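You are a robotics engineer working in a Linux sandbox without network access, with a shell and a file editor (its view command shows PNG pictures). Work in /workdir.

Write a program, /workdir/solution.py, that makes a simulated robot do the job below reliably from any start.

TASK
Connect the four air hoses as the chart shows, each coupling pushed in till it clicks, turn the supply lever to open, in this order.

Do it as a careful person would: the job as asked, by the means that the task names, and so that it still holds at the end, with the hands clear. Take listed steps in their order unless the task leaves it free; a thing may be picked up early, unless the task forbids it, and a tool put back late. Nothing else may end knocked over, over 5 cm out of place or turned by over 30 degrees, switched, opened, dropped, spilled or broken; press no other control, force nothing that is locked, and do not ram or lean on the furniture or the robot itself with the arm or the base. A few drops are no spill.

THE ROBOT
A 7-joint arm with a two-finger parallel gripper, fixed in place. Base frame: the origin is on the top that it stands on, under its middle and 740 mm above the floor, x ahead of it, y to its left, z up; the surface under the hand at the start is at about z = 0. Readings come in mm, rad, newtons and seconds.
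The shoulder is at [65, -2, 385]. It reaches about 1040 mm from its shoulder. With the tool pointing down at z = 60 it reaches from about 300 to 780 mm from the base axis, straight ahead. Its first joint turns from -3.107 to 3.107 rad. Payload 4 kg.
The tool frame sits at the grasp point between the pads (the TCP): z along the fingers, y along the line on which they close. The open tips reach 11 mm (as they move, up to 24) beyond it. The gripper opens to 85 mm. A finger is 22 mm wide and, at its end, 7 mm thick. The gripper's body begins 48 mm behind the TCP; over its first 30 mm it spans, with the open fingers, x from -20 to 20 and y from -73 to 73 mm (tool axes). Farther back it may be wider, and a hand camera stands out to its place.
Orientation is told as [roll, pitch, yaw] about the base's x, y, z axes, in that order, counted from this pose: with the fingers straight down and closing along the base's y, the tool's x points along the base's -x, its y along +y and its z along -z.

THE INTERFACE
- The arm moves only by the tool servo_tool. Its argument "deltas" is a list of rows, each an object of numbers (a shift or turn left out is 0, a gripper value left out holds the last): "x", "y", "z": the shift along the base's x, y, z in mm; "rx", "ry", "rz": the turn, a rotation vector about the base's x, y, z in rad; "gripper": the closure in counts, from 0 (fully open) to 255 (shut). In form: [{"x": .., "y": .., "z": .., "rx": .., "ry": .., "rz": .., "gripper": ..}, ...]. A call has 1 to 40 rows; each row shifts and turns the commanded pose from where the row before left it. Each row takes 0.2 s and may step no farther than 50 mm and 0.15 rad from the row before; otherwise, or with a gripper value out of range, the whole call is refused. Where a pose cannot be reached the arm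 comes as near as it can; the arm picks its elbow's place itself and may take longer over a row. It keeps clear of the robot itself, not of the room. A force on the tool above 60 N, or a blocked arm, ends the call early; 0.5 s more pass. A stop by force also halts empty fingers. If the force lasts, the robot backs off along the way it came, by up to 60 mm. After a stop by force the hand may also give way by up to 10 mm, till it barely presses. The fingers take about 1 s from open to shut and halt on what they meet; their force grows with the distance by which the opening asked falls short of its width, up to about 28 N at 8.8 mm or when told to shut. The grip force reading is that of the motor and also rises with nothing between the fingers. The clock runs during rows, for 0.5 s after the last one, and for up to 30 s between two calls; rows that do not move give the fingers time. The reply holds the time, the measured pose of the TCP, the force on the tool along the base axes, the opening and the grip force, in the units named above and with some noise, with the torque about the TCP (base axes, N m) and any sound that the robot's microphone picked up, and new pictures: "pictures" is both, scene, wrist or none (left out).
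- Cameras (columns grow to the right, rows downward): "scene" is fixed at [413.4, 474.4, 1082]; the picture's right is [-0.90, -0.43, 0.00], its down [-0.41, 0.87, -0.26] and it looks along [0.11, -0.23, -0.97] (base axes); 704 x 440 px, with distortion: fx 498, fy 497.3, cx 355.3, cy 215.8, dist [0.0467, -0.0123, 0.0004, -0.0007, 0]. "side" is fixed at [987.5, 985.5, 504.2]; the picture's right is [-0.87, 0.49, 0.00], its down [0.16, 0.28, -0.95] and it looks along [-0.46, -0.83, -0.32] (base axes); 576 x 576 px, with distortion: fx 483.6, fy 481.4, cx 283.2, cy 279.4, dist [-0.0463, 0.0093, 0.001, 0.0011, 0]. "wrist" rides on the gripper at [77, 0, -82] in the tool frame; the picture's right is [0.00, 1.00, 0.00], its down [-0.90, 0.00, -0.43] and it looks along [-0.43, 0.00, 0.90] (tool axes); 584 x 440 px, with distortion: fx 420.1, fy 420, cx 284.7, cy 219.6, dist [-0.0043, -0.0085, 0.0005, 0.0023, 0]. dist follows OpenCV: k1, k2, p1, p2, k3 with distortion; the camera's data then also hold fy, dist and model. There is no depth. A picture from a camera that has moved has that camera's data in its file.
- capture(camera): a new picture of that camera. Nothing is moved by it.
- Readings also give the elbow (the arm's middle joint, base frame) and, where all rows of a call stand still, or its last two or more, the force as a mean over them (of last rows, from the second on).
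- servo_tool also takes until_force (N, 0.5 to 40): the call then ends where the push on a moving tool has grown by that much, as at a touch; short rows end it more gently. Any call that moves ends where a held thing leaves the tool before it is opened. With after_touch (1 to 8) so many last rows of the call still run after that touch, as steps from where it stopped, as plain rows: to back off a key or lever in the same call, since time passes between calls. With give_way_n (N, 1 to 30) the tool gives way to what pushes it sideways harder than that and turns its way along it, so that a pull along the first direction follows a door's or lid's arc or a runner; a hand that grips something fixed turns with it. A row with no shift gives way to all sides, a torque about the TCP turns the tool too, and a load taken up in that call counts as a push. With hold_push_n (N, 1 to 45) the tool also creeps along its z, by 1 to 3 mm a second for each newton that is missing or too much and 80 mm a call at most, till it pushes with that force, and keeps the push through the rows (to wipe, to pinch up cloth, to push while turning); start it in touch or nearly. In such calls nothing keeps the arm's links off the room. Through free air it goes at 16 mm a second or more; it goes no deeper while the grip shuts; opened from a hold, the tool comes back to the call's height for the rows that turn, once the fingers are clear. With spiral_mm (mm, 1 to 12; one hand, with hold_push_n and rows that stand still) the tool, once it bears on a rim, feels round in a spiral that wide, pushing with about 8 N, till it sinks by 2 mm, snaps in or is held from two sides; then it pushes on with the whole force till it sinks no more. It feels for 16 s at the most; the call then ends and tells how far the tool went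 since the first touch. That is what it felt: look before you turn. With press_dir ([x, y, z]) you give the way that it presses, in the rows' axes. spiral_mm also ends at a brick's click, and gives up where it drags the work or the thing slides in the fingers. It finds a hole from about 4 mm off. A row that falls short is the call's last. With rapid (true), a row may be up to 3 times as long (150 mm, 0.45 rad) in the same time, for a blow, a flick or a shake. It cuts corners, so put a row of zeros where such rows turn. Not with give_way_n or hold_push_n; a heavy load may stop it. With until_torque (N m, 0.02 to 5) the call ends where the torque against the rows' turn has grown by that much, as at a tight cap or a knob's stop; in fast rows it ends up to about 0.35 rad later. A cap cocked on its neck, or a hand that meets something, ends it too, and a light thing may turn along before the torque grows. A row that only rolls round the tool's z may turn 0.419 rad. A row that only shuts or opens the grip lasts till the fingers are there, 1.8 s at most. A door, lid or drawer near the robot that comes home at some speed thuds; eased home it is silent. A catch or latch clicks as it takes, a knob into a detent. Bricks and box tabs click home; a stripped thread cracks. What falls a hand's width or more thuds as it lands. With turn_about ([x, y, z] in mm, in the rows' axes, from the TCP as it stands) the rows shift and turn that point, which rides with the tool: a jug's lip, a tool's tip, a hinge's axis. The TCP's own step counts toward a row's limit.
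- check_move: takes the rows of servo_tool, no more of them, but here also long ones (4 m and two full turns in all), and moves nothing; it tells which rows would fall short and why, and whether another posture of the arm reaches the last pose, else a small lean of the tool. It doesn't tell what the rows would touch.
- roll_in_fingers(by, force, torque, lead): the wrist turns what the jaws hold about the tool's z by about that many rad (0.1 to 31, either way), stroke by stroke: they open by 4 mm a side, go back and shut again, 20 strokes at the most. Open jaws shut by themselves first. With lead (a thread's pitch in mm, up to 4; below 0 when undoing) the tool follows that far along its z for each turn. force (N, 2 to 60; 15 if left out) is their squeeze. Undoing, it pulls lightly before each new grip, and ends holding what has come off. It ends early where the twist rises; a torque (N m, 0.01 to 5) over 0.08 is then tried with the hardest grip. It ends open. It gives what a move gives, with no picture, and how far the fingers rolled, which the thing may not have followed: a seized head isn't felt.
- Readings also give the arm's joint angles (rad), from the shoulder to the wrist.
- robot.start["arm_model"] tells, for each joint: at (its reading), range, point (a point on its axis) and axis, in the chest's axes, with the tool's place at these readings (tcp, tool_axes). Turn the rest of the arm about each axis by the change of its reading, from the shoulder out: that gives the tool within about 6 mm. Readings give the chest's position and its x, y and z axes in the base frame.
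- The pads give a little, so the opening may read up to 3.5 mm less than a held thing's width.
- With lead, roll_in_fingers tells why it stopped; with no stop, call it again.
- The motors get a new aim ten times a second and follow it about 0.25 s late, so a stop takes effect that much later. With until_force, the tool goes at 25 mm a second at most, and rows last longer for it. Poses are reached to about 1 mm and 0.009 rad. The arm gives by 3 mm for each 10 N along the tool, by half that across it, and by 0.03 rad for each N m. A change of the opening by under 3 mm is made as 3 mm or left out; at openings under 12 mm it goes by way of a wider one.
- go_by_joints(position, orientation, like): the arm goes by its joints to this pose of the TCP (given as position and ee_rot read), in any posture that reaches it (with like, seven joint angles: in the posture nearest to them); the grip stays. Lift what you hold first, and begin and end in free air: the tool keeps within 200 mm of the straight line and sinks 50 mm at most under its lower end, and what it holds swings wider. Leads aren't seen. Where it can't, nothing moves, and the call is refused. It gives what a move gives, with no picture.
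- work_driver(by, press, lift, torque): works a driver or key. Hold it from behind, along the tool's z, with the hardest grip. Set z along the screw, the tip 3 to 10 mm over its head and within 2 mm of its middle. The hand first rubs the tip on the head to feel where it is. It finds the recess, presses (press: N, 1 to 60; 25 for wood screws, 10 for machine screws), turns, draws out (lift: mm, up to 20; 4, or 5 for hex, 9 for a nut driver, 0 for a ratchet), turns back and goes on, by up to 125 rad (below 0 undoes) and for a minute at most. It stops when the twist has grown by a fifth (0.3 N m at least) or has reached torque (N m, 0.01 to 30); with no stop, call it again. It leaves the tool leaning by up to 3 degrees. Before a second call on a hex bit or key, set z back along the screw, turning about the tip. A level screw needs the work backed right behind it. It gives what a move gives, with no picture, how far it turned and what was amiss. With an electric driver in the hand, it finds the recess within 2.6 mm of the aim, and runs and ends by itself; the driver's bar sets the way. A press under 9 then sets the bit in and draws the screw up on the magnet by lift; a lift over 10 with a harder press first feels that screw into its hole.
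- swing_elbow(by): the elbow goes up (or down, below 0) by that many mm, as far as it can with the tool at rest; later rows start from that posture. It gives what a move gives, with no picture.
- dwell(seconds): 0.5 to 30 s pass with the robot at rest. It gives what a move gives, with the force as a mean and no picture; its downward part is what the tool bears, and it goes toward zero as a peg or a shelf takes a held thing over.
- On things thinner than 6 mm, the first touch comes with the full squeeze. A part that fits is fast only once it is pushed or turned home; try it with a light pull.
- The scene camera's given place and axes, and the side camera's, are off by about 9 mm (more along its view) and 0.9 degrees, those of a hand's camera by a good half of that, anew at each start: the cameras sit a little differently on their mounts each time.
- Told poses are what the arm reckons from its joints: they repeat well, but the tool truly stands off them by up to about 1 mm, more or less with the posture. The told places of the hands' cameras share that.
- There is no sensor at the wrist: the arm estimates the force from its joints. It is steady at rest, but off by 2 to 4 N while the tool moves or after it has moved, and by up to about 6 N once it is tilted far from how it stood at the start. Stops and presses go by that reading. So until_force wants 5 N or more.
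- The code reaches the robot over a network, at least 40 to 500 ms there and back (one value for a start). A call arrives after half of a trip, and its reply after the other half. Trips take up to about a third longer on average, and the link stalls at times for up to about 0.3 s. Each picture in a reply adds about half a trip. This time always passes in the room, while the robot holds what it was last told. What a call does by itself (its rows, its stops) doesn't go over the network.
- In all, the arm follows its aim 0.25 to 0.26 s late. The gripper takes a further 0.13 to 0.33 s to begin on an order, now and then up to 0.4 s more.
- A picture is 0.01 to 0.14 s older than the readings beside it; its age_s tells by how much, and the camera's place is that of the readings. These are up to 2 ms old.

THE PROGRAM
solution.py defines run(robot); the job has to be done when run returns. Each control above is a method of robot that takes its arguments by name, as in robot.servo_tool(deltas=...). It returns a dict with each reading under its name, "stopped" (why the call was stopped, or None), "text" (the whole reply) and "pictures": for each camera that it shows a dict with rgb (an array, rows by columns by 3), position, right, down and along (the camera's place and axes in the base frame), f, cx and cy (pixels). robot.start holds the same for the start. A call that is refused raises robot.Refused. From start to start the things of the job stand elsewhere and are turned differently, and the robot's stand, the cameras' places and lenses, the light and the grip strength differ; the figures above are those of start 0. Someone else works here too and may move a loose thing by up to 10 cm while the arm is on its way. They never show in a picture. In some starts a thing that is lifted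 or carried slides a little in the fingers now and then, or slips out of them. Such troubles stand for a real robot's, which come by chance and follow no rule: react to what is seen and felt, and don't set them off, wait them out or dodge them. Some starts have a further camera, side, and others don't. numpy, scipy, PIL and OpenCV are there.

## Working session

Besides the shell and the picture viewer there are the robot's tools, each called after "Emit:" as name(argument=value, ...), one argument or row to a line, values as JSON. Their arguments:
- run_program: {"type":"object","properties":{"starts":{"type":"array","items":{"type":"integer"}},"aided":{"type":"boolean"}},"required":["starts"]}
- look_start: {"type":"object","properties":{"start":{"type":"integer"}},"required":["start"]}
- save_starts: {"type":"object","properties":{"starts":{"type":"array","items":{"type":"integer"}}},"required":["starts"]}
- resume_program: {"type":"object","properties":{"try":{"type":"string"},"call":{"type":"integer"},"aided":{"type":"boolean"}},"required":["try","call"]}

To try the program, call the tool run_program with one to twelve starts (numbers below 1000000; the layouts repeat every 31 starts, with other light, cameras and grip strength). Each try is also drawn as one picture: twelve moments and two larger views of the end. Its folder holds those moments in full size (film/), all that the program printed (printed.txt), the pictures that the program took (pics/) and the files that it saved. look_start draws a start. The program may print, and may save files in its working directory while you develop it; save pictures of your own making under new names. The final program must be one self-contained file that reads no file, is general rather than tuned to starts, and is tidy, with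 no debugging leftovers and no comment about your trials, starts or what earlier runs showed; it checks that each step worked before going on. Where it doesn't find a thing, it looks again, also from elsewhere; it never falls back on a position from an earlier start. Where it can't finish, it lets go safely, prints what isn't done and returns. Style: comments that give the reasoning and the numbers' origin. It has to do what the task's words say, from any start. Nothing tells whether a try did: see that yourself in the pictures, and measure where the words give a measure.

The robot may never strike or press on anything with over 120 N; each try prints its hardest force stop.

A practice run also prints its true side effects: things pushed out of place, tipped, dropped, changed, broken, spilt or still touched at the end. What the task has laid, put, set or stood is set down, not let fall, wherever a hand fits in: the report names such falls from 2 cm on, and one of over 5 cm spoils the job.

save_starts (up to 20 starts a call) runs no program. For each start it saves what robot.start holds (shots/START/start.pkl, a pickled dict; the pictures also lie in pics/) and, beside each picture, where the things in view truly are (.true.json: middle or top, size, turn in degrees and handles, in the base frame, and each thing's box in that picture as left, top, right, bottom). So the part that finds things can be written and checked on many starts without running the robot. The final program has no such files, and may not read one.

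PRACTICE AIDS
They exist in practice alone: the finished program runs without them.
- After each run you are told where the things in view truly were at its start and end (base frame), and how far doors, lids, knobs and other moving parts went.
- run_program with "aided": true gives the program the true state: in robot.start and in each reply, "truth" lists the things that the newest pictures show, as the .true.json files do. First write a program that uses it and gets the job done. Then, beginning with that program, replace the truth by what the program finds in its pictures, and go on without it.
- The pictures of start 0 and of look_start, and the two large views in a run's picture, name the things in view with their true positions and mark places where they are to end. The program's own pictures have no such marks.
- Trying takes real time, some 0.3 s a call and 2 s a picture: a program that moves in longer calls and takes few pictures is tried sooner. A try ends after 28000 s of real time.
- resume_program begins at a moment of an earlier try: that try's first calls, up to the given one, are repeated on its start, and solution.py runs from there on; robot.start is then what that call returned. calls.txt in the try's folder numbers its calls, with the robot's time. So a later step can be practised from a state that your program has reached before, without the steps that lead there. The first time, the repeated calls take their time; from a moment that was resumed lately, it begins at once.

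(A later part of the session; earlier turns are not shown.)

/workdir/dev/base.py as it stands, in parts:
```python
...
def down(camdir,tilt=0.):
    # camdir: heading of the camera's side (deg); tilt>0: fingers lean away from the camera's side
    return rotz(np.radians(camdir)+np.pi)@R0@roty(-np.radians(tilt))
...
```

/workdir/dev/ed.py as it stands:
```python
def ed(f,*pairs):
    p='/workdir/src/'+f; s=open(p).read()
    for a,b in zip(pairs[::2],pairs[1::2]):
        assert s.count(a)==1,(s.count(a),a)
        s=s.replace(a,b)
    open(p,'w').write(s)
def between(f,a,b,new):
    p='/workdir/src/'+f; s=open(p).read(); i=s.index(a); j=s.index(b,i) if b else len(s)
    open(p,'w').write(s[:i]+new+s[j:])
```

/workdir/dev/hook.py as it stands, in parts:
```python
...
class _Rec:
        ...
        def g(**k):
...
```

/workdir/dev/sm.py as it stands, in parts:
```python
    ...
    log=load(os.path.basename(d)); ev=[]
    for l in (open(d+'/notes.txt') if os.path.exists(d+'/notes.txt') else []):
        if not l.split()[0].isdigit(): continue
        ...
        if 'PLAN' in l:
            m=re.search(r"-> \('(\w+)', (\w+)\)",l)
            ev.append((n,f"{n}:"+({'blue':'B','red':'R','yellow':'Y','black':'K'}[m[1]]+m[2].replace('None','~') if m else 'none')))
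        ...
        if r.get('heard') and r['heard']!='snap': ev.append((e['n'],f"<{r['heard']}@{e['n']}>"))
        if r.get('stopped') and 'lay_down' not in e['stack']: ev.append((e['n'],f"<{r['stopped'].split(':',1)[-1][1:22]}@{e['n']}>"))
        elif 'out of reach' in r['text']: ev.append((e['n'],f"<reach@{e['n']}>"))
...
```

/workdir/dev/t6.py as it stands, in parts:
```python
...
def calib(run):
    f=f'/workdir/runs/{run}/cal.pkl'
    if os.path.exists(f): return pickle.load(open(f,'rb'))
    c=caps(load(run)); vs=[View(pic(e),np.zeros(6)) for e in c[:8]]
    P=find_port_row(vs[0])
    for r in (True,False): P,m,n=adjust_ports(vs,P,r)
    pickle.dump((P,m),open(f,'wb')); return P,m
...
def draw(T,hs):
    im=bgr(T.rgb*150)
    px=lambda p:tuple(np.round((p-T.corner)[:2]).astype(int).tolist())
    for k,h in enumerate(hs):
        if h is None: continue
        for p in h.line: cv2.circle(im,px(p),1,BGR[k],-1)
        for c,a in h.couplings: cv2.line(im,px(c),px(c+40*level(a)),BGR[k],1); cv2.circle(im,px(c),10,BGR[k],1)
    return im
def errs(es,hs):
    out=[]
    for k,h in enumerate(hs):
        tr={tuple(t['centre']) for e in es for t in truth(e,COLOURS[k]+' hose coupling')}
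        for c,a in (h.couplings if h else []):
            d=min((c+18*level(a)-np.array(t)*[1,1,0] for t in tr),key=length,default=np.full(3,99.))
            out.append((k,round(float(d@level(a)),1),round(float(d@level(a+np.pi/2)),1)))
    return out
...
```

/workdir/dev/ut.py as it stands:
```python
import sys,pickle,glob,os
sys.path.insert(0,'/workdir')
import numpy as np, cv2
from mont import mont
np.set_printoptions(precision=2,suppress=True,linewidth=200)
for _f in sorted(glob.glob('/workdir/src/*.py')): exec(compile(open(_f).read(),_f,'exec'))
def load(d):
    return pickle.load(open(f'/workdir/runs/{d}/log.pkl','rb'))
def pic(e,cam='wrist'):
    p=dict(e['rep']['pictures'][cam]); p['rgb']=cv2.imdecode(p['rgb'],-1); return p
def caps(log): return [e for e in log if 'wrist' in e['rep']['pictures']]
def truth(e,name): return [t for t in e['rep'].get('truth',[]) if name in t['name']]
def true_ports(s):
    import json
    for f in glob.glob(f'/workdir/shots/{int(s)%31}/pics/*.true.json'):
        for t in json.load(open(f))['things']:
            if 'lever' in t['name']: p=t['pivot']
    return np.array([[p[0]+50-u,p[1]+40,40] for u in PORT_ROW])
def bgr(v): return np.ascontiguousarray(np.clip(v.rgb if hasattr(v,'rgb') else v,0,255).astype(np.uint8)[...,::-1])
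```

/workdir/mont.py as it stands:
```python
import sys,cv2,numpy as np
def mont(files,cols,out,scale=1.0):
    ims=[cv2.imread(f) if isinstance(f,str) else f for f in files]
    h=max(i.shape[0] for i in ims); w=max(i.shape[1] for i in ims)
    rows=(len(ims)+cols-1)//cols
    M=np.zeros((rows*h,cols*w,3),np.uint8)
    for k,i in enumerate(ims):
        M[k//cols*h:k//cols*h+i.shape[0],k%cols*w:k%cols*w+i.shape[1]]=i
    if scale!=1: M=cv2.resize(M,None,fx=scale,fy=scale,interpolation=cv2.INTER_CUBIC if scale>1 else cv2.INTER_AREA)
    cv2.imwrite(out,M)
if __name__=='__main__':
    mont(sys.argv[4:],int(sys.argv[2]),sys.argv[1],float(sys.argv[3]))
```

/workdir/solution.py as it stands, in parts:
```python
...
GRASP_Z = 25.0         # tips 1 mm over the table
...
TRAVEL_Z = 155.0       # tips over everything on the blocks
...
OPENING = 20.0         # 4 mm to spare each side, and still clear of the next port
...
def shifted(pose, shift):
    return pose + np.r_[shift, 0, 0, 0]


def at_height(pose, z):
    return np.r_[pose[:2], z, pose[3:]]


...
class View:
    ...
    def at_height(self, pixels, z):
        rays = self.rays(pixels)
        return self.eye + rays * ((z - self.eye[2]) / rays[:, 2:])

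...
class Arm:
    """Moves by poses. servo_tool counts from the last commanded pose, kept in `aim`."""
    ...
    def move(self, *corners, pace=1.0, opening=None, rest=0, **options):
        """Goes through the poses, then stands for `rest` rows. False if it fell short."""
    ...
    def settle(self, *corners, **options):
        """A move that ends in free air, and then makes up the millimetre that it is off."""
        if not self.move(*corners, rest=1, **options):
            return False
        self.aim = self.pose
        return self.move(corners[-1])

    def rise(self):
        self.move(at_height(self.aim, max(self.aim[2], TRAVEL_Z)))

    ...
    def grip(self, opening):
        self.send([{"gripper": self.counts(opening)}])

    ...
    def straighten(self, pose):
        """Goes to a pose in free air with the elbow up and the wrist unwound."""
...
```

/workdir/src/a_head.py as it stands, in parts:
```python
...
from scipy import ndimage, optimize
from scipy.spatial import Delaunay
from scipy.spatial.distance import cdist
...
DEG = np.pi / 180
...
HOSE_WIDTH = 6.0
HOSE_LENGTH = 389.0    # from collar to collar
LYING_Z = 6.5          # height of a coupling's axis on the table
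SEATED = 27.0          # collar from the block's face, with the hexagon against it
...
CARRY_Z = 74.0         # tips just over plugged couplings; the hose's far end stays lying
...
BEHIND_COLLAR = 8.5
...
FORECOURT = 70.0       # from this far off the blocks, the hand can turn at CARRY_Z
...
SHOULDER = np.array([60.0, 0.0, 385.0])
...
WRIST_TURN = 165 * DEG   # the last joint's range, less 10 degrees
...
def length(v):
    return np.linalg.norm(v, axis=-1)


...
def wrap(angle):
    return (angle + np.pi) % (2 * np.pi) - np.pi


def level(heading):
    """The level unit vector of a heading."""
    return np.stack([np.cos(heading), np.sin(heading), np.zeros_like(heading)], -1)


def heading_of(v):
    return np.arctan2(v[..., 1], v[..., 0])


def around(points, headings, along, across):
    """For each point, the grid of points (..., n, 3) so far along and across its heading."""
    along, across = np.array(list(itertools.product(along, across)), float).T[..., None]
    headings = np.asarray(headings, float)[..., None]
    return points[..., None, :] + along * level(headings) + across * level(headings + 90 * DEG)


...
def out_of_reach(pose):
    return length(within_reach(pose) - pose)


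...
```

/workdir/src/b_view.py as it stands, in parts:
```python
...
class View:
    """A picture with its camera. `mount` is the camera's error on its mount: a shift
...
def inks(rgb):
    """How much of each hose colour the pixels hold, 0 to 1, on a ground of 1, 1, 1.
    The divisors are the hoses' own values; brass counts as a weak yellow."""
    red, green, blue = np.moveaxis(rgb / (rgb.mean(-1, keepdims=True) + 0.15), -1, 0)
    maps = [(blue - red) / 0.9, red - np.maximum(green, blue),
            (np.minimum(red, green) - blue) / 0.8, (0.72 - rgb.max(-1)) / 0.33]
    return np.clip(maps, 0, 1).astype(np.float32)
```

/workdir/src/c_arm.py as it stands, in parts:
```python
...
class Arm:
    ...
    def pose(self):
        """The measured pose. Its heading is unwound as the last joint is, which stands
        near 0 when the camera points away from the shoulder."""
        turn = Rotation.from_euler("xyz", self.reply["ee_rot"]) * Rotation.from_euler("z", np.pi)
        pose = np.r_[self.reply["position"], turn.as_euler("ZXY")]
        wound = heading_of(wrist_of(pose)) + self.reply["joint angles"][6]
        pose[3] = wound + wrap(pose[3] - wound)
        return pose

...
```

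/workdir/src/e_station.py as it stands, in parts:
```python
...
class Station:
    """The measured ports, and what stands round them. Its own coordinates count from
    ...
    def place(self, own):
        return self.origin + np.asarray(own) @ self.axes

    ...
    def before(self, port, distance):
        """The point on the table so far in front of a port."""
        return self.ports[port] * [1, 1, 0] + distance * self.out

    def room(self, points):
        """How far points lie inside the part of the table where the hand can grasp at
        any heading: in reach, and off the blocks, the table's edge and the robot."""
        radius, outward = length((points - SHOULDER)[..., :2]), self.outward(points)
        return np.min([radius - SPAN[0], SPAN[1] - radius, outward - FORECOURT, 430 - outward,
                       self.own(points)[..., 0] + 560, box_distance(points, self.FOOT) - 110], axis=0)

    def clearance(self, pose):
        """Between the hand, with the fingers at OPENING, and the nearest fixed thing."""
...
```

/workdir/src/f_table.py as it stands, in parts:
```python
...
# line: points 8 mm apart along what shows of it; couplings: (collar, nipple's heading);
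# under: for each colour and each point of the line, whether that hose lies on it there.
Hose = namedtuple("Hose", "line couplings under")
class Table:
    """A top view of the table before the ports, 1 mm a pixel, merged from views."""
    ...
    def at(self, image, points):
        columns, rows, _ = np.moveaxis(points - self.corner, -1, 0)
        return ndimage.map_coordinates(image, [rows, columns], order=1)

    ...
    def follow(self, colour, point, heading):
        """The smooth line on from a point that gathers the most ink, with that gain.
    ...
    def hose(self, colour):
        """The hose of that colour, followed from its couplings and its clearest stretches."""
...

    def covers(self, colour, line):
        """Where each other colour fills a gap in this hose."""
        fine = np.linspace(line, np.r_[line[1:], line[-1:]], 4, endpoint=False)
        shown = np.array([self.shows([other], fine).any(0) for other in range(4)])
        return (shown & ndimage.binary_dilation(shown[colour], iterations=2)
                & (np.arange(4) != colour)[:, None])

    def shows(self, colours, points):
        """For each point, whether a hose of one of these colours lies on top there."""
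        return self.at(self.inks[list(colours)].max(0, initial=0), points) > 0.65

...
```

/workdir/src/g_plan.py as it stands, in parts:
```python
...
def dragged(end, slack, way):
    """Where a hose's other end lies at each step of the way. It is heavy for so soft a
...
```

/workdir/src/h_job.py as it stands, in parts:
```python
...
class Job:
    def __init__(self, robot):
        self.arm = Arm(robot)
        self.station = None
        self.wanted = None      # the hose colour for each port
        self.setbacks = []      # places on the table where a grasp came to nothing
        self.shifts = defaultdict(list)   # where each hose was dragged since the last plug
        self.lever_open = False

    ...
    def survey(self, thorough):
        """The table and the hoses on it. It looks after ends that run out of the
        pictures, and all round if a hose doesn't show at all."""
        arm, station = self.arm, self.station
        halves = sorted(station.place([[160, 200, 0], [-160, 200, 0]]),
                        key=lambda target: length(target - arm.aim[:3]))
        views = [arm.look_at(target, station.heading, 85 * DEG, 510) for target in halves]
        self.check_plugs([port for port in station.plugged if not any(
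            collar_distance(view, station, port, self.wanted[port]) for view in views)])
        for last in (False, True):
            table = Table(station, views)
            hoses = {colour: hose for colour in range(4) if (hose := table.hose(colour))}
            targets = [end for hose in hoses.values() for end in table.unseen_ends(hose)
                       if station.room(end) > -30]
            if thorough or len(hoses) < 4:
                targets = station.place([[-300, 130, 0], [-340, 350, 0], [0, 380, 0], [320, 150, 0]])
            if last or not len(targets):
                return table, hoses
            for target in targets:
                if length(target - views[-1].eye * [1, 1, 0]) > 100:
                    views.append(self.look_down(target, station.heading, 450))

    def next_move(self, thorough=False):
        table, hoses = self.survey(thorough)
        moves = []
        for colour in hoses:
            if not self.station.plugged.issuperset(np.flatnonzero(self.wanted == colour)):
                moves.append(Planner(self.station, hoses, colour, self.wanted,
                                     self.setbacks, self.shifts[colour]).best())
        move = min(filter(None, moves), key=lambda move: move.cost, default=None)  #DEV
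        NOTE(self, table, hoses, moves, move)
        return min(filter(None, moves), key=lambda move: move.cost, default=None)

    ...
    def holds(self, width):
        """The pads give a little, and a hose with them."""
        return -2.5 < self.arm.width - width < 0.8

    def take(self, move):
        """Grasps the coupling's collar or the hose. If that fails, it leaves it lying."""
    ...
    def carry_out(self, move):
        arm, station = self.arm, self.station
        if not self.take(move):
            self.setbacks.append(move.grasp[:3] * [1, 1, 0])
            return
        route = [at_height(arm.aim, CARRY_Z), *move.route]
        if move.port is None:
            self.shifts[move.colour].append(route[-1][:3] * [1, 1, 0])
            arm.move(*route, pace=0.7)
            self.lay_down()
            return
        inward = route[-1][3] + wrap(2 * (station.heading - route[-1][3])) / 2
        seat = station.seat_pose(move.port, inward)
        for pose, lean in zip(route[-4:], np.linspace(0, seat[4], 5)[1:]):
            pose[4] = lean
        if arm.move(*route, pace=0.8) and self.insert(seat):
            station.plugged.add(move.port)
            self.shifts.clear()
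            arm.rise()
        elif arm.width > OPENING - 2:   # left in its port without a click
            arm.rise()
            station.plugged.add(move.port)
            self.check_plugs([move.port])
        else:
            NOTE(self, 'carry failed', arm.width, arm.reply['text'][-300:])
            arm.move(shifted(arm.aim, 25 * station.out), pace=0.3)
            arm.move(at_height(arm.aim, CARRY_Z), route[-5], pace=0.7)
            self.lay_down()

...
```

View /workdir/v/a.png

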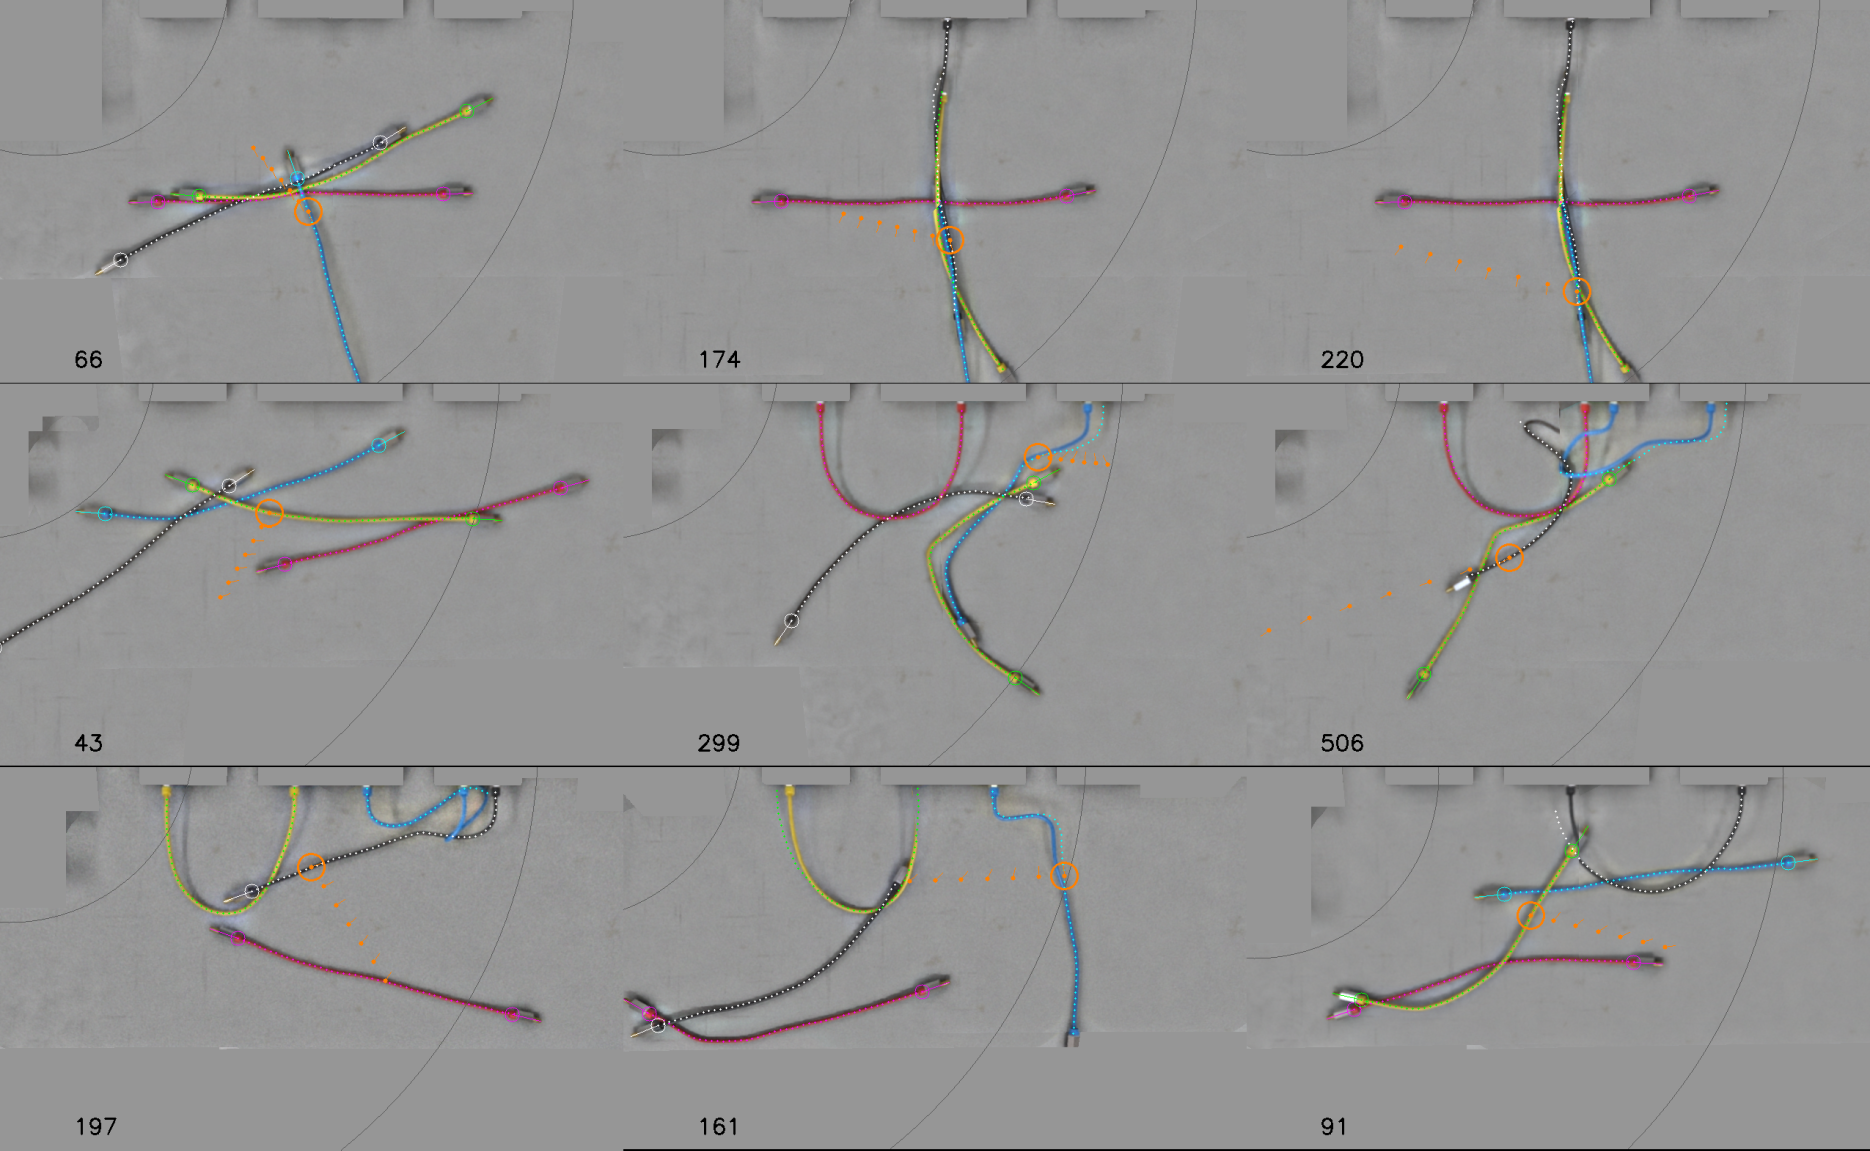

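```bash
cd /workdir/dev; cat > t11.py <<'E'
from t6 import *
import re
R=[]
for d in sorted(sum((glob.glob(f'/workdir/runs/{b}_start*') for b in sys.argv[1:]),[])):
    if not os.path.exists(d+'/notes.txt'): continue
    log=load(os.path.basename(d)); pl=[(int(l.split()[0]),re.search(r"-> \('(\w+)', (\w+)\)",l)) for l in open(d+'/notes.txt') if 'PLAN' in l]
    def ends(n,c):
        o=[]
        for e in log[:n][::-1]:
            if 'survey' not in e['stack'] and 'look_at' not in e['stack']: break
            for t in truth(e,c+' hose coupling'):
                p=np.array(t['centre'])
                if all(length(p-q)>5 for q in o): o.append(p)
        return o
    for (n,m),(n2,_) in zip(pl,pl[1:]):
        if not m or m[2]!='None': continue
        seg=log[n:n2]; g=[e for e in seg if e['stack'][1:3]==['grip','take']]; l=[e for e in seg if 'lay_down' in e['stack']]
        a,b=ends(n,m[1]),ends(n2,m[1])
        if not g or not l or len(a)!=2 or len(b)!=2: continue
        p0,p1=np.array(g[-1]['rep']['position'])*[1,1,0],np.array(l[0]['rep']['position'])*[1,1,0]; turn=l[0]['rep']['ee_rot'][2]-g[-1]['rep']['ee_rot'][2]
        if length(p1-p0)<100: continue
        for q in a:
            if q[2]>30: continue
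            q=q*[1,1,0]; rest=length(q-p0); ahead=p1+rest*level(heading_of(q-p0)+turn); tr=dragged(q,rest,np.linspace(p0,p1,20))[-1]
            r=min((x*[1,1,0] for x in b if x[2]<30),key=lambda x:abs(length(x-p1)-rest))
            R.append((int(rest),int(length(p1-p0)),int(wrap(turn)/DEG),int(length(r-ahead)),int(length(r-tr))))
print('rest way turn err_ahead err_trail'); print(' '.join(str(r).replace(' ','') for r in sorted(R)))
E
python t11.py 016 017
```

```text
rest way turn err_ahead err_trail
(40,136,10,1,76) (40,200,-20,2,78) (41,136,9,1,76) (43,383,-13,1,85) (47,164,6,1,91) (50,257,-10,0,101) (57,262,-84,4,108) (63,283,-25,3,123) (65,144,-37,14,98) (65,149,-45,6,107) (65,157,-32,4,124) (67,137,76,39,95) (71,114,101,6,121) (72,212,-13,3,142) (77,144,-104,5,111) (77,207,-37,1,133) (78,287,-36,2,149) (79,188,-36,4,150) (81,280,-37,3,153) (83,334,59,3,145) (84,118,85,23,142) (87,121,-24,3,136) (87,243,50,54,161) (88,166,42,6,129) (89,188,-66,22,143) (92,189,178,144,11) (96,115,28,12,137) (97,181,-29,3,171) (98,175,-59,22,190) (103,268,-35,3,197) (107,123,36,26,123) (110,180,-6,23,176) (113,190,-16,75,143) (118,325,-16,43,235) (119,176,-32,15,161) (119,217,-38,121,115) (122,176,76,5,215) (135,192,-28,4,202) (135,202,108,21,237) (135,216,110,37,261) (136,191,-27,4,200) (141,112,-14,30,99) (146,119,-10,25,68) (147,304,-40,29,258) (148,304,-40,8,275) (150,238,23,45,239) (151,192,69,54,208) (154,144,-104,73,179) (160,188,83,47,228) (167,164,-29,87,121) (173,383,88,51,309) (175,179,134,33,250) (175,326,75,211,152) (178,104,-38,38,16) (181,198,50,19,298) (184,313,67,273,93) (191,184,42,77,223) (192,144,-51,74,195) (195,156,-71,255,26) (195,374,76,29,338) (197,129,-63,123,49) (207,280,-45,418,199) (216,280,-45,19,4) (217,160,53,191,154) (219,198,50,164,25) (223,225,142,279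,109) (224,227,-121,191,301) (230,374,76,9,2) (231,184,42,3,46) (234,158,-116,187,206) (240,313,67,29,2) (242,188,83,165,23) (248,326,75,48,15) (250,176,76,237,45) (250,383,88,25,10) (271,238,23,10,17) (275,304,-40,23,30) (277,304,-40,3,10) (288,191,-27,22,2) (289,192,-28,13,1) (304,325,-16,99,47) (305,217,-38,29,7) (307,262,-84,293,61) (311,190,-16,14,7) (313,180,-6,19,9) (320,115,28,184,47) (320,268,-35,0,58) (327,181,-29,65,1) (328,188,-36,142,18) (333,149,-45,159,35) (334,121,-24,74,8) (341,334,59,6,11) (344,280,-37,18,4) (346,287,-36,28,51) (347,207,-37,27,9) (352,212,-13,2,16) (356,157,-32,145,7) (361,283,-25,2,11) (373,257,-10,11,0) (377,164,6,27,5) (381,383,-13,75,6) (383,136,9,16,4) (383,136,10,13,4) (384,200,-20,15,8)
```

```bash
cd /workdir; cat src/*.py > solution.py; cat >> solution.py <<'E'
def NOTE(*a): pass
def run(robot):
    arm=Arm(robot); arm.straighten(np.array([450,300,300,0,0,0.]))
    def tr(tag):
        r=robot.capture(camera='side'); print(tag,[t['centre'] for t in r['truth'] if 'red' in t['name']],arm.width)
    p=np.array([511,327,GRASP_Z,0,0,0.])
    for off,goal,zs in ((0,[400,420,0,-0.5,0,0],(100,140,180,220)),(40,[500,350,0,0,0,0],(220,)),(-70,[400,420,0,-0.3,0,0],(220,))):
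        p=shifted(p,off*level(p[3])); goal=np.array(goal,float)
        arm.move(at_height(p,TRAVEL_Z),opening=30,rest=3); arm.settle(at_height(p,GRASP_Z)); arm.grip(0)
        for z in zs: arm.move(at_height(p,z),pace=0.6,rest=2); tr(z)
        arm.move(at_height(goal,z),pace=0.6,rest=3); arm.move(at_height(goal,120),pace=0.4); tr('down'); arm.move(at_height(goal,GRASP_Z+1),pace=0.4); arm.grip(OPENING); arm.rise(); tr('laid'); p=goal
E
```

```text
(no output)
```

Emit:
run_program(
  starts=[0],
  aided=true,
)

```text
start 0: the program ran to its end; ended at 67 s after 47 calls; force stops 0; side effects: none; picture: runs/018_start0/film.png
truly, at the start (base frame, mm): blue air hose middle [549.0, 205.0, 3.0]; blue hose coupling middle [761.0, 194.0, 7.0], turned -93.0 degrees; blue hose coupling middle [337.0, 220.0, 7.0], turned -93.0 degrees; black air hose middle [428.0, 171.0, 3.0]; black hose coupling middle [640.0, 169.0, 7.0], turned -90.0 degrees; black hose coupling middle [215.0, 168.0, 7.0], turned -90.0 degrees; red air hose middle [511.0, 327.0, 3.0]; red hose coupling middle [724.0, 328.0, 7.0], turned -90.0 degrees; red hose coupling middle [299.0, 330.0, 7.0], turned -90.0 degrees; yellow air hose middle [459.0, 245.0, 3.0]; yellow hose coupling middle [672.0, 237.0, 7.0], turned -92.0 degrees; yellow hose coupling middle [247.0, 250.0, 7.0], turned -92.0 degrees; supply lever middle [421.0, 70.0, 108.0], turned to 0.0 degrees (shut 0.0, open 90.0)
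truly, at the end (base frame, mm): blue air hose middle [549.0, 205.0, 3.0]; blue hose coupling middle [761.0, 194.0, 7.0], turned -93.0 degrees; blue hose coupling middle [337.0, 220.0, 7.0], turned -93.0 degrees; black air hose middle [428.0, 171.0, 3.0]; black hose coupling middle [640.0, 169.0, 7.0], turned -90.0 degrees; black hose coupling middle [215.0, 168.0, 7.0], turned -90.0 degrees; red air hose middle [435.0, 416.0, 5.0]; red hose coupling middle [504.0, 254.0, 8.0], turned -23.0 degrees; red hose coupling middle [256.0, 510.0, 7.0], turned 77.0 degrees; yellow air hose middle [459.0, 243.0, 3.0]; yellow hose coupling middle [672.0, 237.0, 7.0], turned -92.0 degrees; yellow hose coupling middle [247.0, 250.0, 7.0], turned -92.0 degrees; supply lever middle [421.0, 70.0, 108.0], turned to 0.0 degrees (shut 0.0, open 90.0)
truly, parts that move: supply lever turns from 0 (shut) to 90 (open) degrees: 0 at the start, 0 to 0 on the way, 0 at the end
100 [[511.0, 328.0, 49.0], [712.0, 328.0, 9.0], [311.0, 329.0, 9.0]] 4.4
140 [[511.0, 329.0, 73.0], [692.0, 332.0, 11.0], [330.0, 333.0, 12.0]] 4.4
180 [[510.0, 327.0, 103.0], [663.0, 329.0, 17.0], [359.0, 331.0, 18.0]] 4.4
220 [[511.0, 329.0, 130.0], [603.0, 327.0, 22.0], [420.0, 345.0, 23.0]] 3.9
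down [[412.0, 430.0, 59.0], [569.0, 329.0, 10.0], [322.0, 579.0, 9.0]] 3.9
laid [[411.0, 430.0, 4.0], [587.0, 317.0, 7.0], [299.0, 596.0, 7.0]] 20.7
220 [[408.0, 420.0, 135.0], [483.0, 374.0, 50.0], [326.0, 505.0, 20.0]] 4.4
down [[466.0, 368.0, 68.0], [590.0, 346.0, 20.0], [305.0, 451.0, 9.0]] 4.4
laid [[465.0, 366.0, 5.0], [655.0, 305.0, 8.0], [291.0, 462.0, 7.0]] 21.6
220 [[452.0, 346.0, 135.0], [526.0, 304.0, 18.0], [368.0, 355.0, 47.0]] 4.4
down [[419.0, 404.0, 61.0], [494.0, 275.0, 8.0], [268.0, 504.0, 14.0]] 4.4
laid [[435.0, 416.0, 5.0], [504.0, 254.0, 8.0], [256.0, 510.0, 7.0]] 21.6
```

```bash
cd /workdir; python -c "
import glob,cv2
from mont import mont
fs=sorted(glob.glob('runs/018_start0/pics/*side.png'))[-12:]
mont([cv2.imread(f)[200:460,130:520] for f in fs],4,'v/a.png',0.9)"
```

```text
(no output)
```

View /workdir/v/a.png

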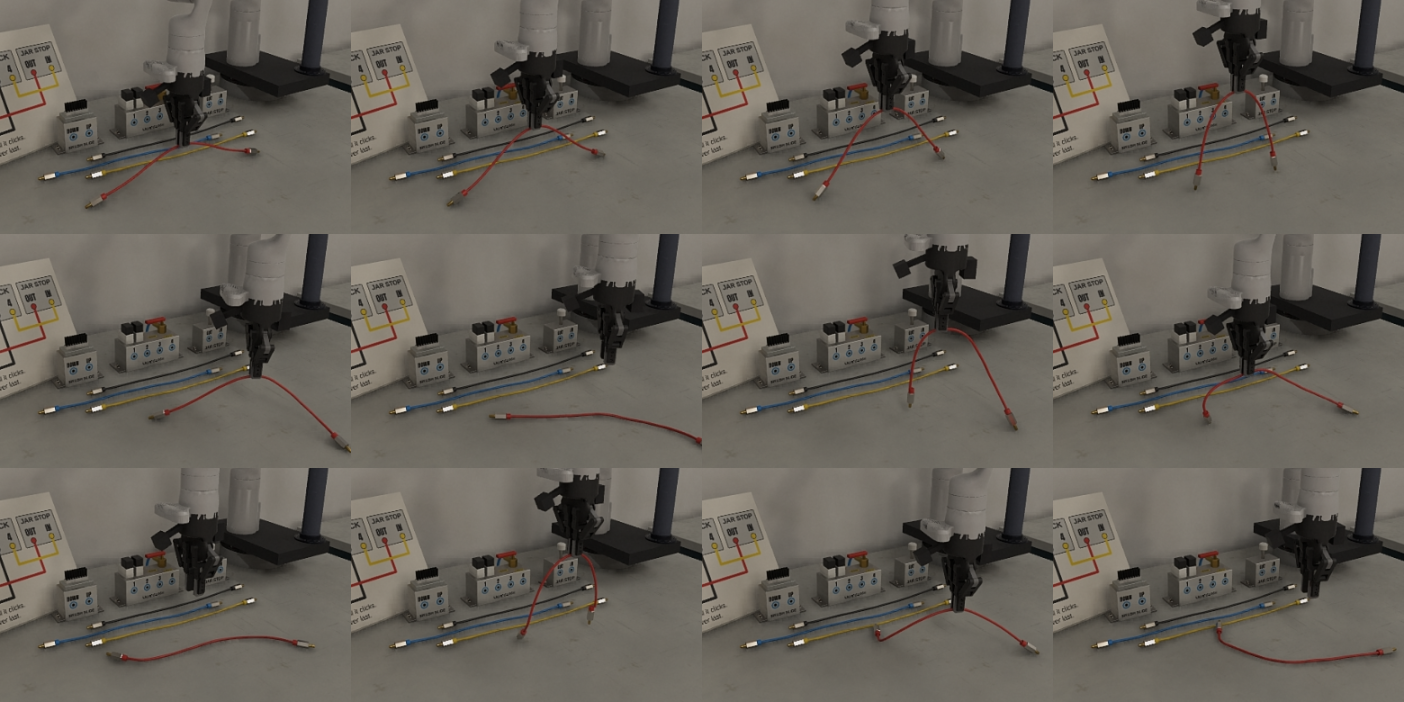

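```bash
cd /workdir/dev; cat > ../src/g_plan.py <<'E'


# ---------------------------------------------------------------- choosing a move

# grasp: pose on the table; nipple: its heading, or None for a grasp on the bare hose;
# route: poses to carry it through; port: where the coupling goes, or None to lay it down.
Move = namedtuple("Move", "cost colour grasp nipple route port")


def dragged(end, slack, way):
    """Where a hose's other end lies at each step of the way. It is heavy for so soft a
    hose, so it stays put until the hose is taut and then follows."""
    ends = []
    for point in way:
        gap = end - point
        end = point + gap * np.minimum(1, slack / (length(gap)[..., None] + 1e-9))
        ends.append(end)
    return np.array(ends)


def footprint(line):
    """Points all over a hose and its couplings."""
    couplings = around(line[[0, -1]], heading_of(line[[0, -1]] - line[[2, -3]]),
                       (0, 9, 18, 27, 36), (-4, 4))
    return np.vstack([line, (line[1:] + line[:-1]) / 2, *couplings])


class Planner:
    """Finds the best next move for one hose. Costs are in mm of room given up.

    Two rules keep the hoses from tangling. A hose carries along what lies on it, so
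    the top one goes first. And a finished loop would pin what lies under it, so loose
    hoses are laid aside from its ground before it is made."""

    def __init__(self, station, hoses, colour, wanted, setbacks, tries):
        """`setbacks`: where grasps came to nothing. `tries`: where this hose was to be
        taken since the last plug went in."""
        self.station, self.colour, self.hose = station, colour, hoses[colour]
        self.wanted = wanted
        self.setbacks, self.tries = np.reshape(setbacks, (-1, 3)), np.reshape(tries, (-1, 3))
        ports = np.flatnonzero(wanted == colour).tolist()
        self.open_ports = [port for port in ports if port not in station.plugged]
        self.anchors = [station.before(port, FORECOURT) for port in ports
                        if port in station.plugged]
        spots = station.place(list(itertools.product(range(-600, 400, 40), range(90, 460, 40), [0])))
        self.spots = spots[station.room(spots) >= 0]

        plugs = np.bincount(wanted[list(station.plugged)], minlength=4)
        self.unfinished = set(np.flatnonzero(plugs < 2))
        prints = {other: footprint(hose.line) for other, hose in hoses.items()}
        urgent = {other for other in self.unfinished & set(hoses)
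                  if plugs[other] or self.intrusion(prints[other], self.unfinished - {other}).max() > 0}
        others = set(hoses) - {colour}
        self.others, self.urgent = (KDTree(np.vstack([SHOULDER, *(prints[other] for other in some)]))
                                    for some in (others, others & urgent))
        self.hindered = any(plugs[other] for other in self.hose.under) or any(
            self.intrusion(prints[other], {colour}).max() > 0 for other in others if not plugs[other])
        self.in_the_way = any(colour == other or colour in hoses[other].under for other in urgent)

    def intrusion(self, points, colours):
        """How deep points lie in the ground of those hoses' loops."""
        left, outward, _ = np.moveaxis(self.station.own(points), -1, 0)
        depths = [np.full_like(left, -np.inf)]
        for colour in colours:
            high, low = self.station.own(self.station.ports[self.wanted == colour])[:, 0]
            depths.append(np.min([LOOP_DEPTH - outward, left - low + 15, high + 15 - left], axis=0))
        return np.max(depths, axis=0)

    def trespass(self, points):
        """Cost of leaving a hose that has to wait there, with 40 mm to spare."""
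        return self.hindered * 3 * np.maximum(self.intrusion(points, range(4)) + 40, 0)

    def gap(self, points):
        """From points to the next other hose."""
        return self.others.query(points)[0]

    def crowding(self, points):
        """Cost of leaving a coupling there: nil with 60 mm to spare for its grasp. Other
        hoses count less, as they leave gaps and may be gone by then."""
        return np.clip(60 - self.station.room(points), 0, 200) + np.clip(60 - self.gap(points), 0, 45)

    def windup(self, ends, anchor, port):
        """Cost of a free end that lies turned so far from the side of its port that the
        last joint couldn't bring it round in one grasp. That begins 75 degrees off
        square to the arm; 25 are kept in hand."""
        side = np.sign((anchor - self.station.ports[port]) @ self.station.left)
        off = side * wrap(heading_of(ends - SHOULDER) + 90 * DEG - heading_of(ends - anchor))
        return 200 * np.maximum(off - 50 * DEG, 0)

    def finger_room(self, point, heading):
        """From the ground that the fingers come down on and sweep to the next hose."""
        ground = around(point, heading, (-11, 0, 11), np.linspace(-1, 1, 5) * (OPENING / 2 + 7))
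        return self.gap(ground).min() - HOSE_WIDTH / 2

    def failures_near(self, point):
        return np.sum(length(self.setbacks - point) < 15)

    def grasps(self, point, heading):
        """The grasps there, camera ahead or behind, that are in reach and hit nothing."""
        poses = [np.r_[point[:2], GRASP_Z, heading + side, 0, 0] for side in (np.pi, 0)]
        return [pose for pose in poses
                if out_of_reach(pose) < 0.01 and self.station.clearance(pose) > 4]

    def pinches(self, line):
        """Where the bare hose can be taken: index in the line, heading, grasps and cost."""
        for i in range(3, len(line) - 3):
            heading = heading_of(line[i + 2] - line[i - 2])
            if grasps := self.grasps(line[i], heading):
                yield i, heading, grasps, (50 * np.clip(5 - self.finger_room(line[i], heading), 0, 6)
                                           + 200 * self.failures_near(line[i]))

    def way_out(self, point):
        return point + max(0, FORECOURT - self.station.outward(point)) * self.station.out

    def cheapest(self, costs, grasps, ways, turns, nipple=None, port=None, z=CARRY_Z):
        """The move along the cheapest way whose turns the last joint can follow."""
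        if port is None:   # a place that did no good isn't tried again at once
            costs = costs + 60 * (cdist(ways[-1], self.tries) < 80).sum(1)
        for i in np.argsort(costs)[:np.isfinite(costs).sum()]:
            outward = heading_of(ways[:, i] - SHOULDER)
            options = []
            for grasp in grasps:
                first = outward[0] + wrap(grasp[3] - outward[0])
                options.append((np.abs(first + turns[:, i] - outward).max(), first))
            strain, first = min(options)
            if strain < WRIST_TURN:
                route = [np.r_[point[:2], z, first + turn, 0, 0]
                         for point, turn in zip(ways[:, i], turns[:, i])]
                return [Move(costs[i], self.colour, np.r_[grasps[0][:3], first, 0, 0],
                             nipple, route, port)]
        return []

    def plug_moves(self, collar, nipple):
        """Takes a coupling to a port, straight or by way of a spot that leaves the other
        end in a good place. The hand turns with the hose, which so gets no twist."""
        point = collar - BEHIND_COLLAR * level(nipple)
        grasps = self.grasps(point, nipple)
        if not grasps or self.finger_room(point, nipple) < 3 or self.failures_near(point):
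            return
        start = self.way_out(point)
        ends = self.hose.line[[0, -1]]
        other = self.anchors[0] if self.anchors else ends[length(ends - collar).argmax()]
        # The bend behind the held coupling takes up about 15 mm.
        slack = HOSE_LENGTH - BEHIND_COLLAR - (FORECOURT - SEATED if self.anchors else 15)
        slack = max(slack, length(start - other))
        for port in self.open_ports:
            goal = self.station.before(port, FORECOURT)
            stops = np.vstack([(start + goal) / 2, self.spots])
            ways = np.r_[np.linspace(start, stops, 7), np.linspace(stops, goal, 7)[1:]]
            tails = dragged(other, slack, ways)
            spans = length(ways - tails)
            bearings = np.unwrap(heading_of(ways - tails), axis=0)
            first = wrap(nipple - bearings[0])
            last = wrap(self.station.heading + np.pi - bearings[-1])
            bends = np.r_[np.linspace(first, 0, 7), np.linspace(0, last, 7)[1:]]
            # Ends that come close together throw the hose into a coil.
            costs = (0.04 * length(np.diff(ways, axis=0)).sum(0)
                     + 0.5 * np.maximum(np.minimum(spans[[0, -1]].min(0), 250) - spans.min(0), 0))
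            if self.anchors:
                bends = np.linspace(first, last, len(ways))
                costs[length(tails[-1] - other) > 1] = np.inf
            else:
                # A dragged coupling ploughs up the hoses that it meets.
                ploughs = self.gap(np.linspace(tails[:-1], tails[1:], 4)).min((0, 1)) < 10
                costs += (self.crowding(tails[-1]) + 0.04 * length(tails[-1] - other)
                          + 0.4 * np.maximum(280 - spans[-1], 0) + 40 * ploughs
                          + 0.3 * self.windup(tails[-1], goal, sum(self.open_ports) - port))
            turns = bearings + bends - bearings[0] - bends[0]
            yield from self.cheapest(costs, grasps, ways, turns, nipple, port)

    def lift_moves(self):
        """Lifts the hose by its middle, clear of the others, and lays it in a free place.
        It hangs as an arch 215 mm high and spreads out again as it lands."""
        line = self.hose.line
        headings = np.tile(np.arange(12) * 15 * DEG, len(self.spots))
        spots = np.repeat(self.spots, 12, axis=0)
        bodies = around(spots, headings, np.linspace(-0.5, 0.5, 21) * HOSE_LENGTH, [0])
        costs = (self.crowding(bodies[:, [0, -1]]).sum(1) + self.trespass(bodies).max(1)
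                 + np.maximum(60 - self.gap(bodies), 0).mean(1)
                 + 3 * np.maximum(50 - self.urgent.query(bodies)[0].min(1), 0))
        costs[self.station.room(bodies).min(1) < -20] = np.inf
        for i, heading, grasps, cost in self.pinches(line):
            off_middle = 8 * (i - (len(line) - 1) / 2)
            doubt = abs(off_middle) + abs(HOSE_LENGTH - 8 * (len(line) - 1)) / 2
            if doubt < 55:
                turns = wrap(2 * (headings - heading)) / 2
                ways = np.linspace(self.way_out(line[i]), spots + off_middle * level(heading + turns), 7)
                yield from self.cheapest(costs + cost + 0.5 * doubt, grasps, ways,
                                         np.linspace(0, turns, 7), z=255 + doubt)

    def drag_moves(self, line):
        """Pinches the hose and drags it, so that the line's last end comes to lie free."""
        for i, heading, grasps, cost in self.pinches(line):
            if self.anchors:
                other = self.anchors[0] - (FORECOURT - SEATED) * self.station.out
                slack = length(line[0] - other) + 8 * i - 35   # spare, not to tug at the plug
                rest = max(HOSE_LENGTH - 35 - slack, 24)
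            else:
                other, slack, rest = line[0], 8 * i, 8 * (len(line) - 1 - i)
            if slack < 90:
                continue
            ways = np.linspace(self.way_out(line[i]), self.spots, 7)
            tails = dragged(other, np.inf if self.anchors else slack, ways)
            spans = length(ways - tails)
            bearings = np.unwrap(heading_of(ways - tails), axis=0)
            turns = bearings - bearings[0] - np.linspace(0, wrap(heading - bearings[0]), len(ways))
            # An end of up to 150 mm rides along with the hand; from 230 mm on it trails.
            stiff = np.clip((230 - rest) / 80, 0, 1)
            ends = np.array([self.spots + rest * level(bearings[-1]), dragged(line[-1], rest, ways)[-1]])
            outcomes = 2 * self.crowding(ends)
            costs = (cost + 0.15 * rest + 0.04 * length(self.spots - line[i])
                     + 0.4 * np.maximum(slack - spans[-1], 0)
                     + 0.3 * np.maximum(np.minimum(spans[0], spans[-1]) - spans.min(0), 0))
            if self.anchors:
                outcomes += self.windup(ends, other, self.open_ports[0])
                costs[spans[-1] > slack] = np.inf
            else:   # lifting is better, where it can be done
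                outcomes += self.trespass(ends) / 2
                costs += 150 + 0.2 * self.crowding(tails[-1]) + self.trespass(tails[-1]) / 2
            costs[length(self.spots - line[i]) < 40] = np.inf
            yield from self.cheapest(costs + [stiff, 1 - stiff] @ outcomes, grasps, ways, turns)

    def best(self):
        """The hose's best move, its cost now telling how soon it is due; else None."""
        moves = []
        if self.anchors or not self.hindered or len(self.tries) > 2:
            moves = [move for end in self.hose.couplings for move in self.plug_moves(*end)]
        if not moves:
            lines = [self.hose.line, self.hose.line[::-1]]
            if self.anchors:
                lines = [min(lines, key=lambda line: length(line[0] - self.anchors[0]))]
            else:
                moves.extend(self.lift_moves())
            moves.extend(move for line in lines for move in self.drag_moves(line))
        if not moves:
            return None
        move = min(moves, key=lambda move: move.cost)
        # A hose that is begun is finished first; then comes one that can be begun, then
        # one that has to make way. One that two tries haven't helped lets others go first.
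        rank = 0 if self.anchors else 1 if not self.hindered else 2 if self.in_the_way else 4
        rank += 3 * bool(self.hose.under) + max(len(self.tries) - 1, 0)
        return move._replace(cost=move.cost + 300 * rank)
E
python - <<'E'
from ed import *
ed('a_head.py','import Delaunay','import KDTree','''LYING_Z = ''','''LOOP_DEPTH = 185.0     # a connected hose reaches so far out from the blocks
LYING_Z = ''')
ed('e_station.py','430 - outward','460 - outward')
ed('f_table.py','# under: for each colour and each point of the line, whether that hose lies on it there.','# under: the colours of the hoses that lie on it.')
between('f_table.py','    def covers','    def shows','''    def covers(self, colour, line):
        """The other colours that fill a gap in this hose."""
        fine = np.linspace(line[:-1], line[1:], 4, endpoint=False, axis=1).reshape(-1, 3)
        own = self.at(self.inks[colour], fine)
        gaps = fine[(own < 0.4) & ndimage.binary_dilation(own > 0.65, iterations=8)]
        return [other for other in range(4) if self.shows([other], gaps).any()]

''')
ed('h_job.py','''        self.shifts = defaultdict(list)   # where each hose was dragged since the last plug
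''','''        self.tries = defaultdict(list)   # where each hose was to go since the last plug
''','self.shifts[colour]','self.tries[colour]','''            self.shifts[move.colour].append(route[-1][:3] * [1, 1, 0])
''','','self.shifts.clear()','self.tries.clear()','''        if not self.take(move):
''','''        self.tries[move.colour].append(move.route[-1][:3] * [1, 1, 0])
        if not self.take(move):
''','route = [at_height(arm.aim, CARRY_Z), *move.route]','route = [at_height(arm.aim, move.route[0][2]), *move.route]',
'''            arm.move(*route, pace=0.7)
''','''            if arm.move(*route, pace=0.7, rest=3):   # hanging ends come to rest
                arm.move(at_height(arm.aim, CARRY_Z), pace=0.4)
''','''        """The pads give a little, and a hose with them."""
        return -2.5 <''','''        """The pads give by up to 3.5 mm."""
        return -3.5 <''')
E
sh ../mk.sh
cat > t12.py <<'E'
from t6 import *
# offline planning on logged surveys: t12.py cols run:n,n   (first survey only: nothing plugged)
ims=[]; W=np.array([3,0,0,1,3,2,1,2])
for a in sys.argv[2:]:
    r,ns=a.split(':'); r=r.replace('_','_start'); P,m=calib(r); S=Station(P); log=load(r)
    for n in map(int,ns.split(',')):
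        es=[]
        for e in log[:n][::-1]:
            if 'next_move' not in e['stack'] and 'survey' not in e['stack']: break
            if e['name']=='capture' and 'check_plugs' not in e['stack']: es.append(e)
        T=Table(S,[View(pic(e),m) for e in es]); hs=[T.hose(k) for k in range(4)]; t=time.time()
        ps=[Planner(S,dict(enumerate(hs)),k,W,[],[]) for k in range(4)]; ms=[p.best() for p in ps]
        print(r,n,round(time.time()-t,1),[('BRYK'[k],''.join('BRYK'[u] for u in hs[k].under),int(p.hindered),int(p.in_the_way),mv.port,int(mv.cost)) for k,(p,mv) in enumerate(zip(ps,ms))])
        im=draw(T,hs); mv=min(ms,key=lambda m:m.cost); px=lambda p:tuple(np.round((p[:2]-T.corner[:2])).astype(int).tolist())
        cv2.circle(im,px(mv.grasp),18,(0,128,255),2)
        for p in mv.route: cv2.circle(im,px(p),3,(0,128,255),-1)
        if p[2]>200: cv2.line(im,px(p[:3]-195*level(p[3])),px(p[:3]+195*level(p[3])),(0,128,255),1)
        ims.append(im[:,100:1050])
c=int(sys.argv[1]); mont(ims,c,'/workdir/v/a.png',min(1,1.9/c))
E
python t12.py 3 017_9:26 017_14:26 017_15:26 017_16:26 017_17:26 017_19:26 017_21:26 017_27:26 016_10:24; python calls.py 017_start21 447 450 j| cut -c1-330;  python - <<'E'
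from t6 import *
log=load('017_start27')
for n in (195,226,259): e=log[n-1]; print(e['stack'],[v for k,v in e['rep'].items() if 'reach' in k][0][:150],e['rep']['position'],e['rep']['joint angles'])
E
```

```text
017_start9 26 0.8 [('B', 'K', 1, 1, None, 1506), ('R', '', 1, 0, None, 1202), ('Y', '', 1, 1, None, 602), ('K', 'Y', 1, 1, None, 1522)]
017_start14 26 0.8 [('B', '', 1, 1, None, 618), ('R', '', 1, 1, None, 721), ('Y', '', 1, 1, None, 602), ('K', '', 1, 1, None, 602)]
017_start15 26 0.8 [('B', '', 1, 1, None, 602), ('R', '', 1, 0, None, 1213), ('Y', '', 1, 1, None, 602), ('K', '', 1, 1, None, 602)]
017_start16 26 0.7 [('B', '', 1, 1, None, 602), ('R', '', 1, 0, None, 1202), ('Y', '', 1, 1, None, 952), ('K', '', 1, 1, None, 610)]
017_start17 26 0.8 [('B', '', 1, 1, None, 617), ('R', '', 1, 0, None, 1202), ('Y', 'K', 1, 1, None, 1582), ('K', '', 1, 1, None, 613)]
017_start19 26 0.8 [('B', '', 1, 1, None, 602), ('R', '', 1, 0, None, 1202), ('Y', '', 1, 1, None, 602), ('K', '', 1, 1, None, 823)]
017_start21 26 0.8 [('B', '', 1, 1, None, 611), ('R', '', 1, 0, None, 1202), ('Y', '', 1, 1, None, 611), ('K', '', 1, 1, None, 611)]
017_start27 26 0.7 [('B', '', 1, 1, None, 602), ('R', '', 1, 0, None, 1202), ('Y', '', 1, 1, None, 602), ('K', 'Y', 1, 1, None, 1510)]
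016_start10 24 0.7 [('B', '', 1, 1, None, 614), ('R', '', 1, 0, None, 1202), ('Y', '', 1, 1, None, 822), ('K', 'Y', 1, 1, None, 1681)]
447 open_lever 719.6 17 [-35.2  34.3   0. ] [450.4, 3.7, 125.9] [0.0, 0.002, -1.564] F [4.7, -3.3, 0.5] w 13.9 41.0    [-0.48, 0.798, -0.716, 2.026, 0.876, 0.654, 0.75]
448 grip/open_lever 720.8 1 [0 0 0] [449.1, 5.9, 125.9] [0.0, 0.002, -1.538] F [1.8, 0.8, 1.0] w 30.7 0.1    [-0.478, 0.799, -0.721, 2.03, 0.883, 0.656, 0.764]
449 open_lever 721.8 2 [ 0.  0. 60.] [448.9, 5.7, 185.8] [0.004, 0.002, -1.538] F [0.5, 1.1, 1.5] w 30.7 0.1    [-0.581, 0.703, -0.876, 1.99, 0.757, 0.808, 0.866]
450 look_at/look_down/open_lever 723.8 3 [ 24.4 -59.2  46. ] [465.1, -26.4, 217.9] [0.002, 0.108, -1.417] F [0.4, -0.6, -1.0] w 84.7 0.0  stopped in row 3: the arm was blocked (upper arm on something outside); the commanded pose is now the measured one  [-0.827, 0.792, -1.098, 1.871, 0.721, 0.979, 1.152]
['send', '<genexpr>', 'move', 'look_at', 'look_down', 'survey'] row 16 (row 16: the arm would meet the robot's body; short by 20.0 mm and 0.0 rad) [12.0, 322.5, 355.5] [1.271, -0.047, -0.538, 2.112, 0.136, 0.838, -0.557]
['send', '<genexpr>', 'move', 'look_at', 'look_down', 'survey'] row 8 (row 8: the arm would meet the robot's body; short by 34.0 mm and 0.052 rad) [18.3, 312.8, 361.9] [-0.134, 0.098, -2.03, 2.093, 0.333, 0.92, -0.92]
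['send', '<genexpr>', 'move', 'look_at', 'look_down', 'survey'] row 16 (row 16: the arm would meet the robot's body; short by 45.0 mm and 0.035 rad) [31.3, 317.8, 357.8] [1.04, -0.059, -0.735, 2.108, 0.166, 0.867, -0.756]
```

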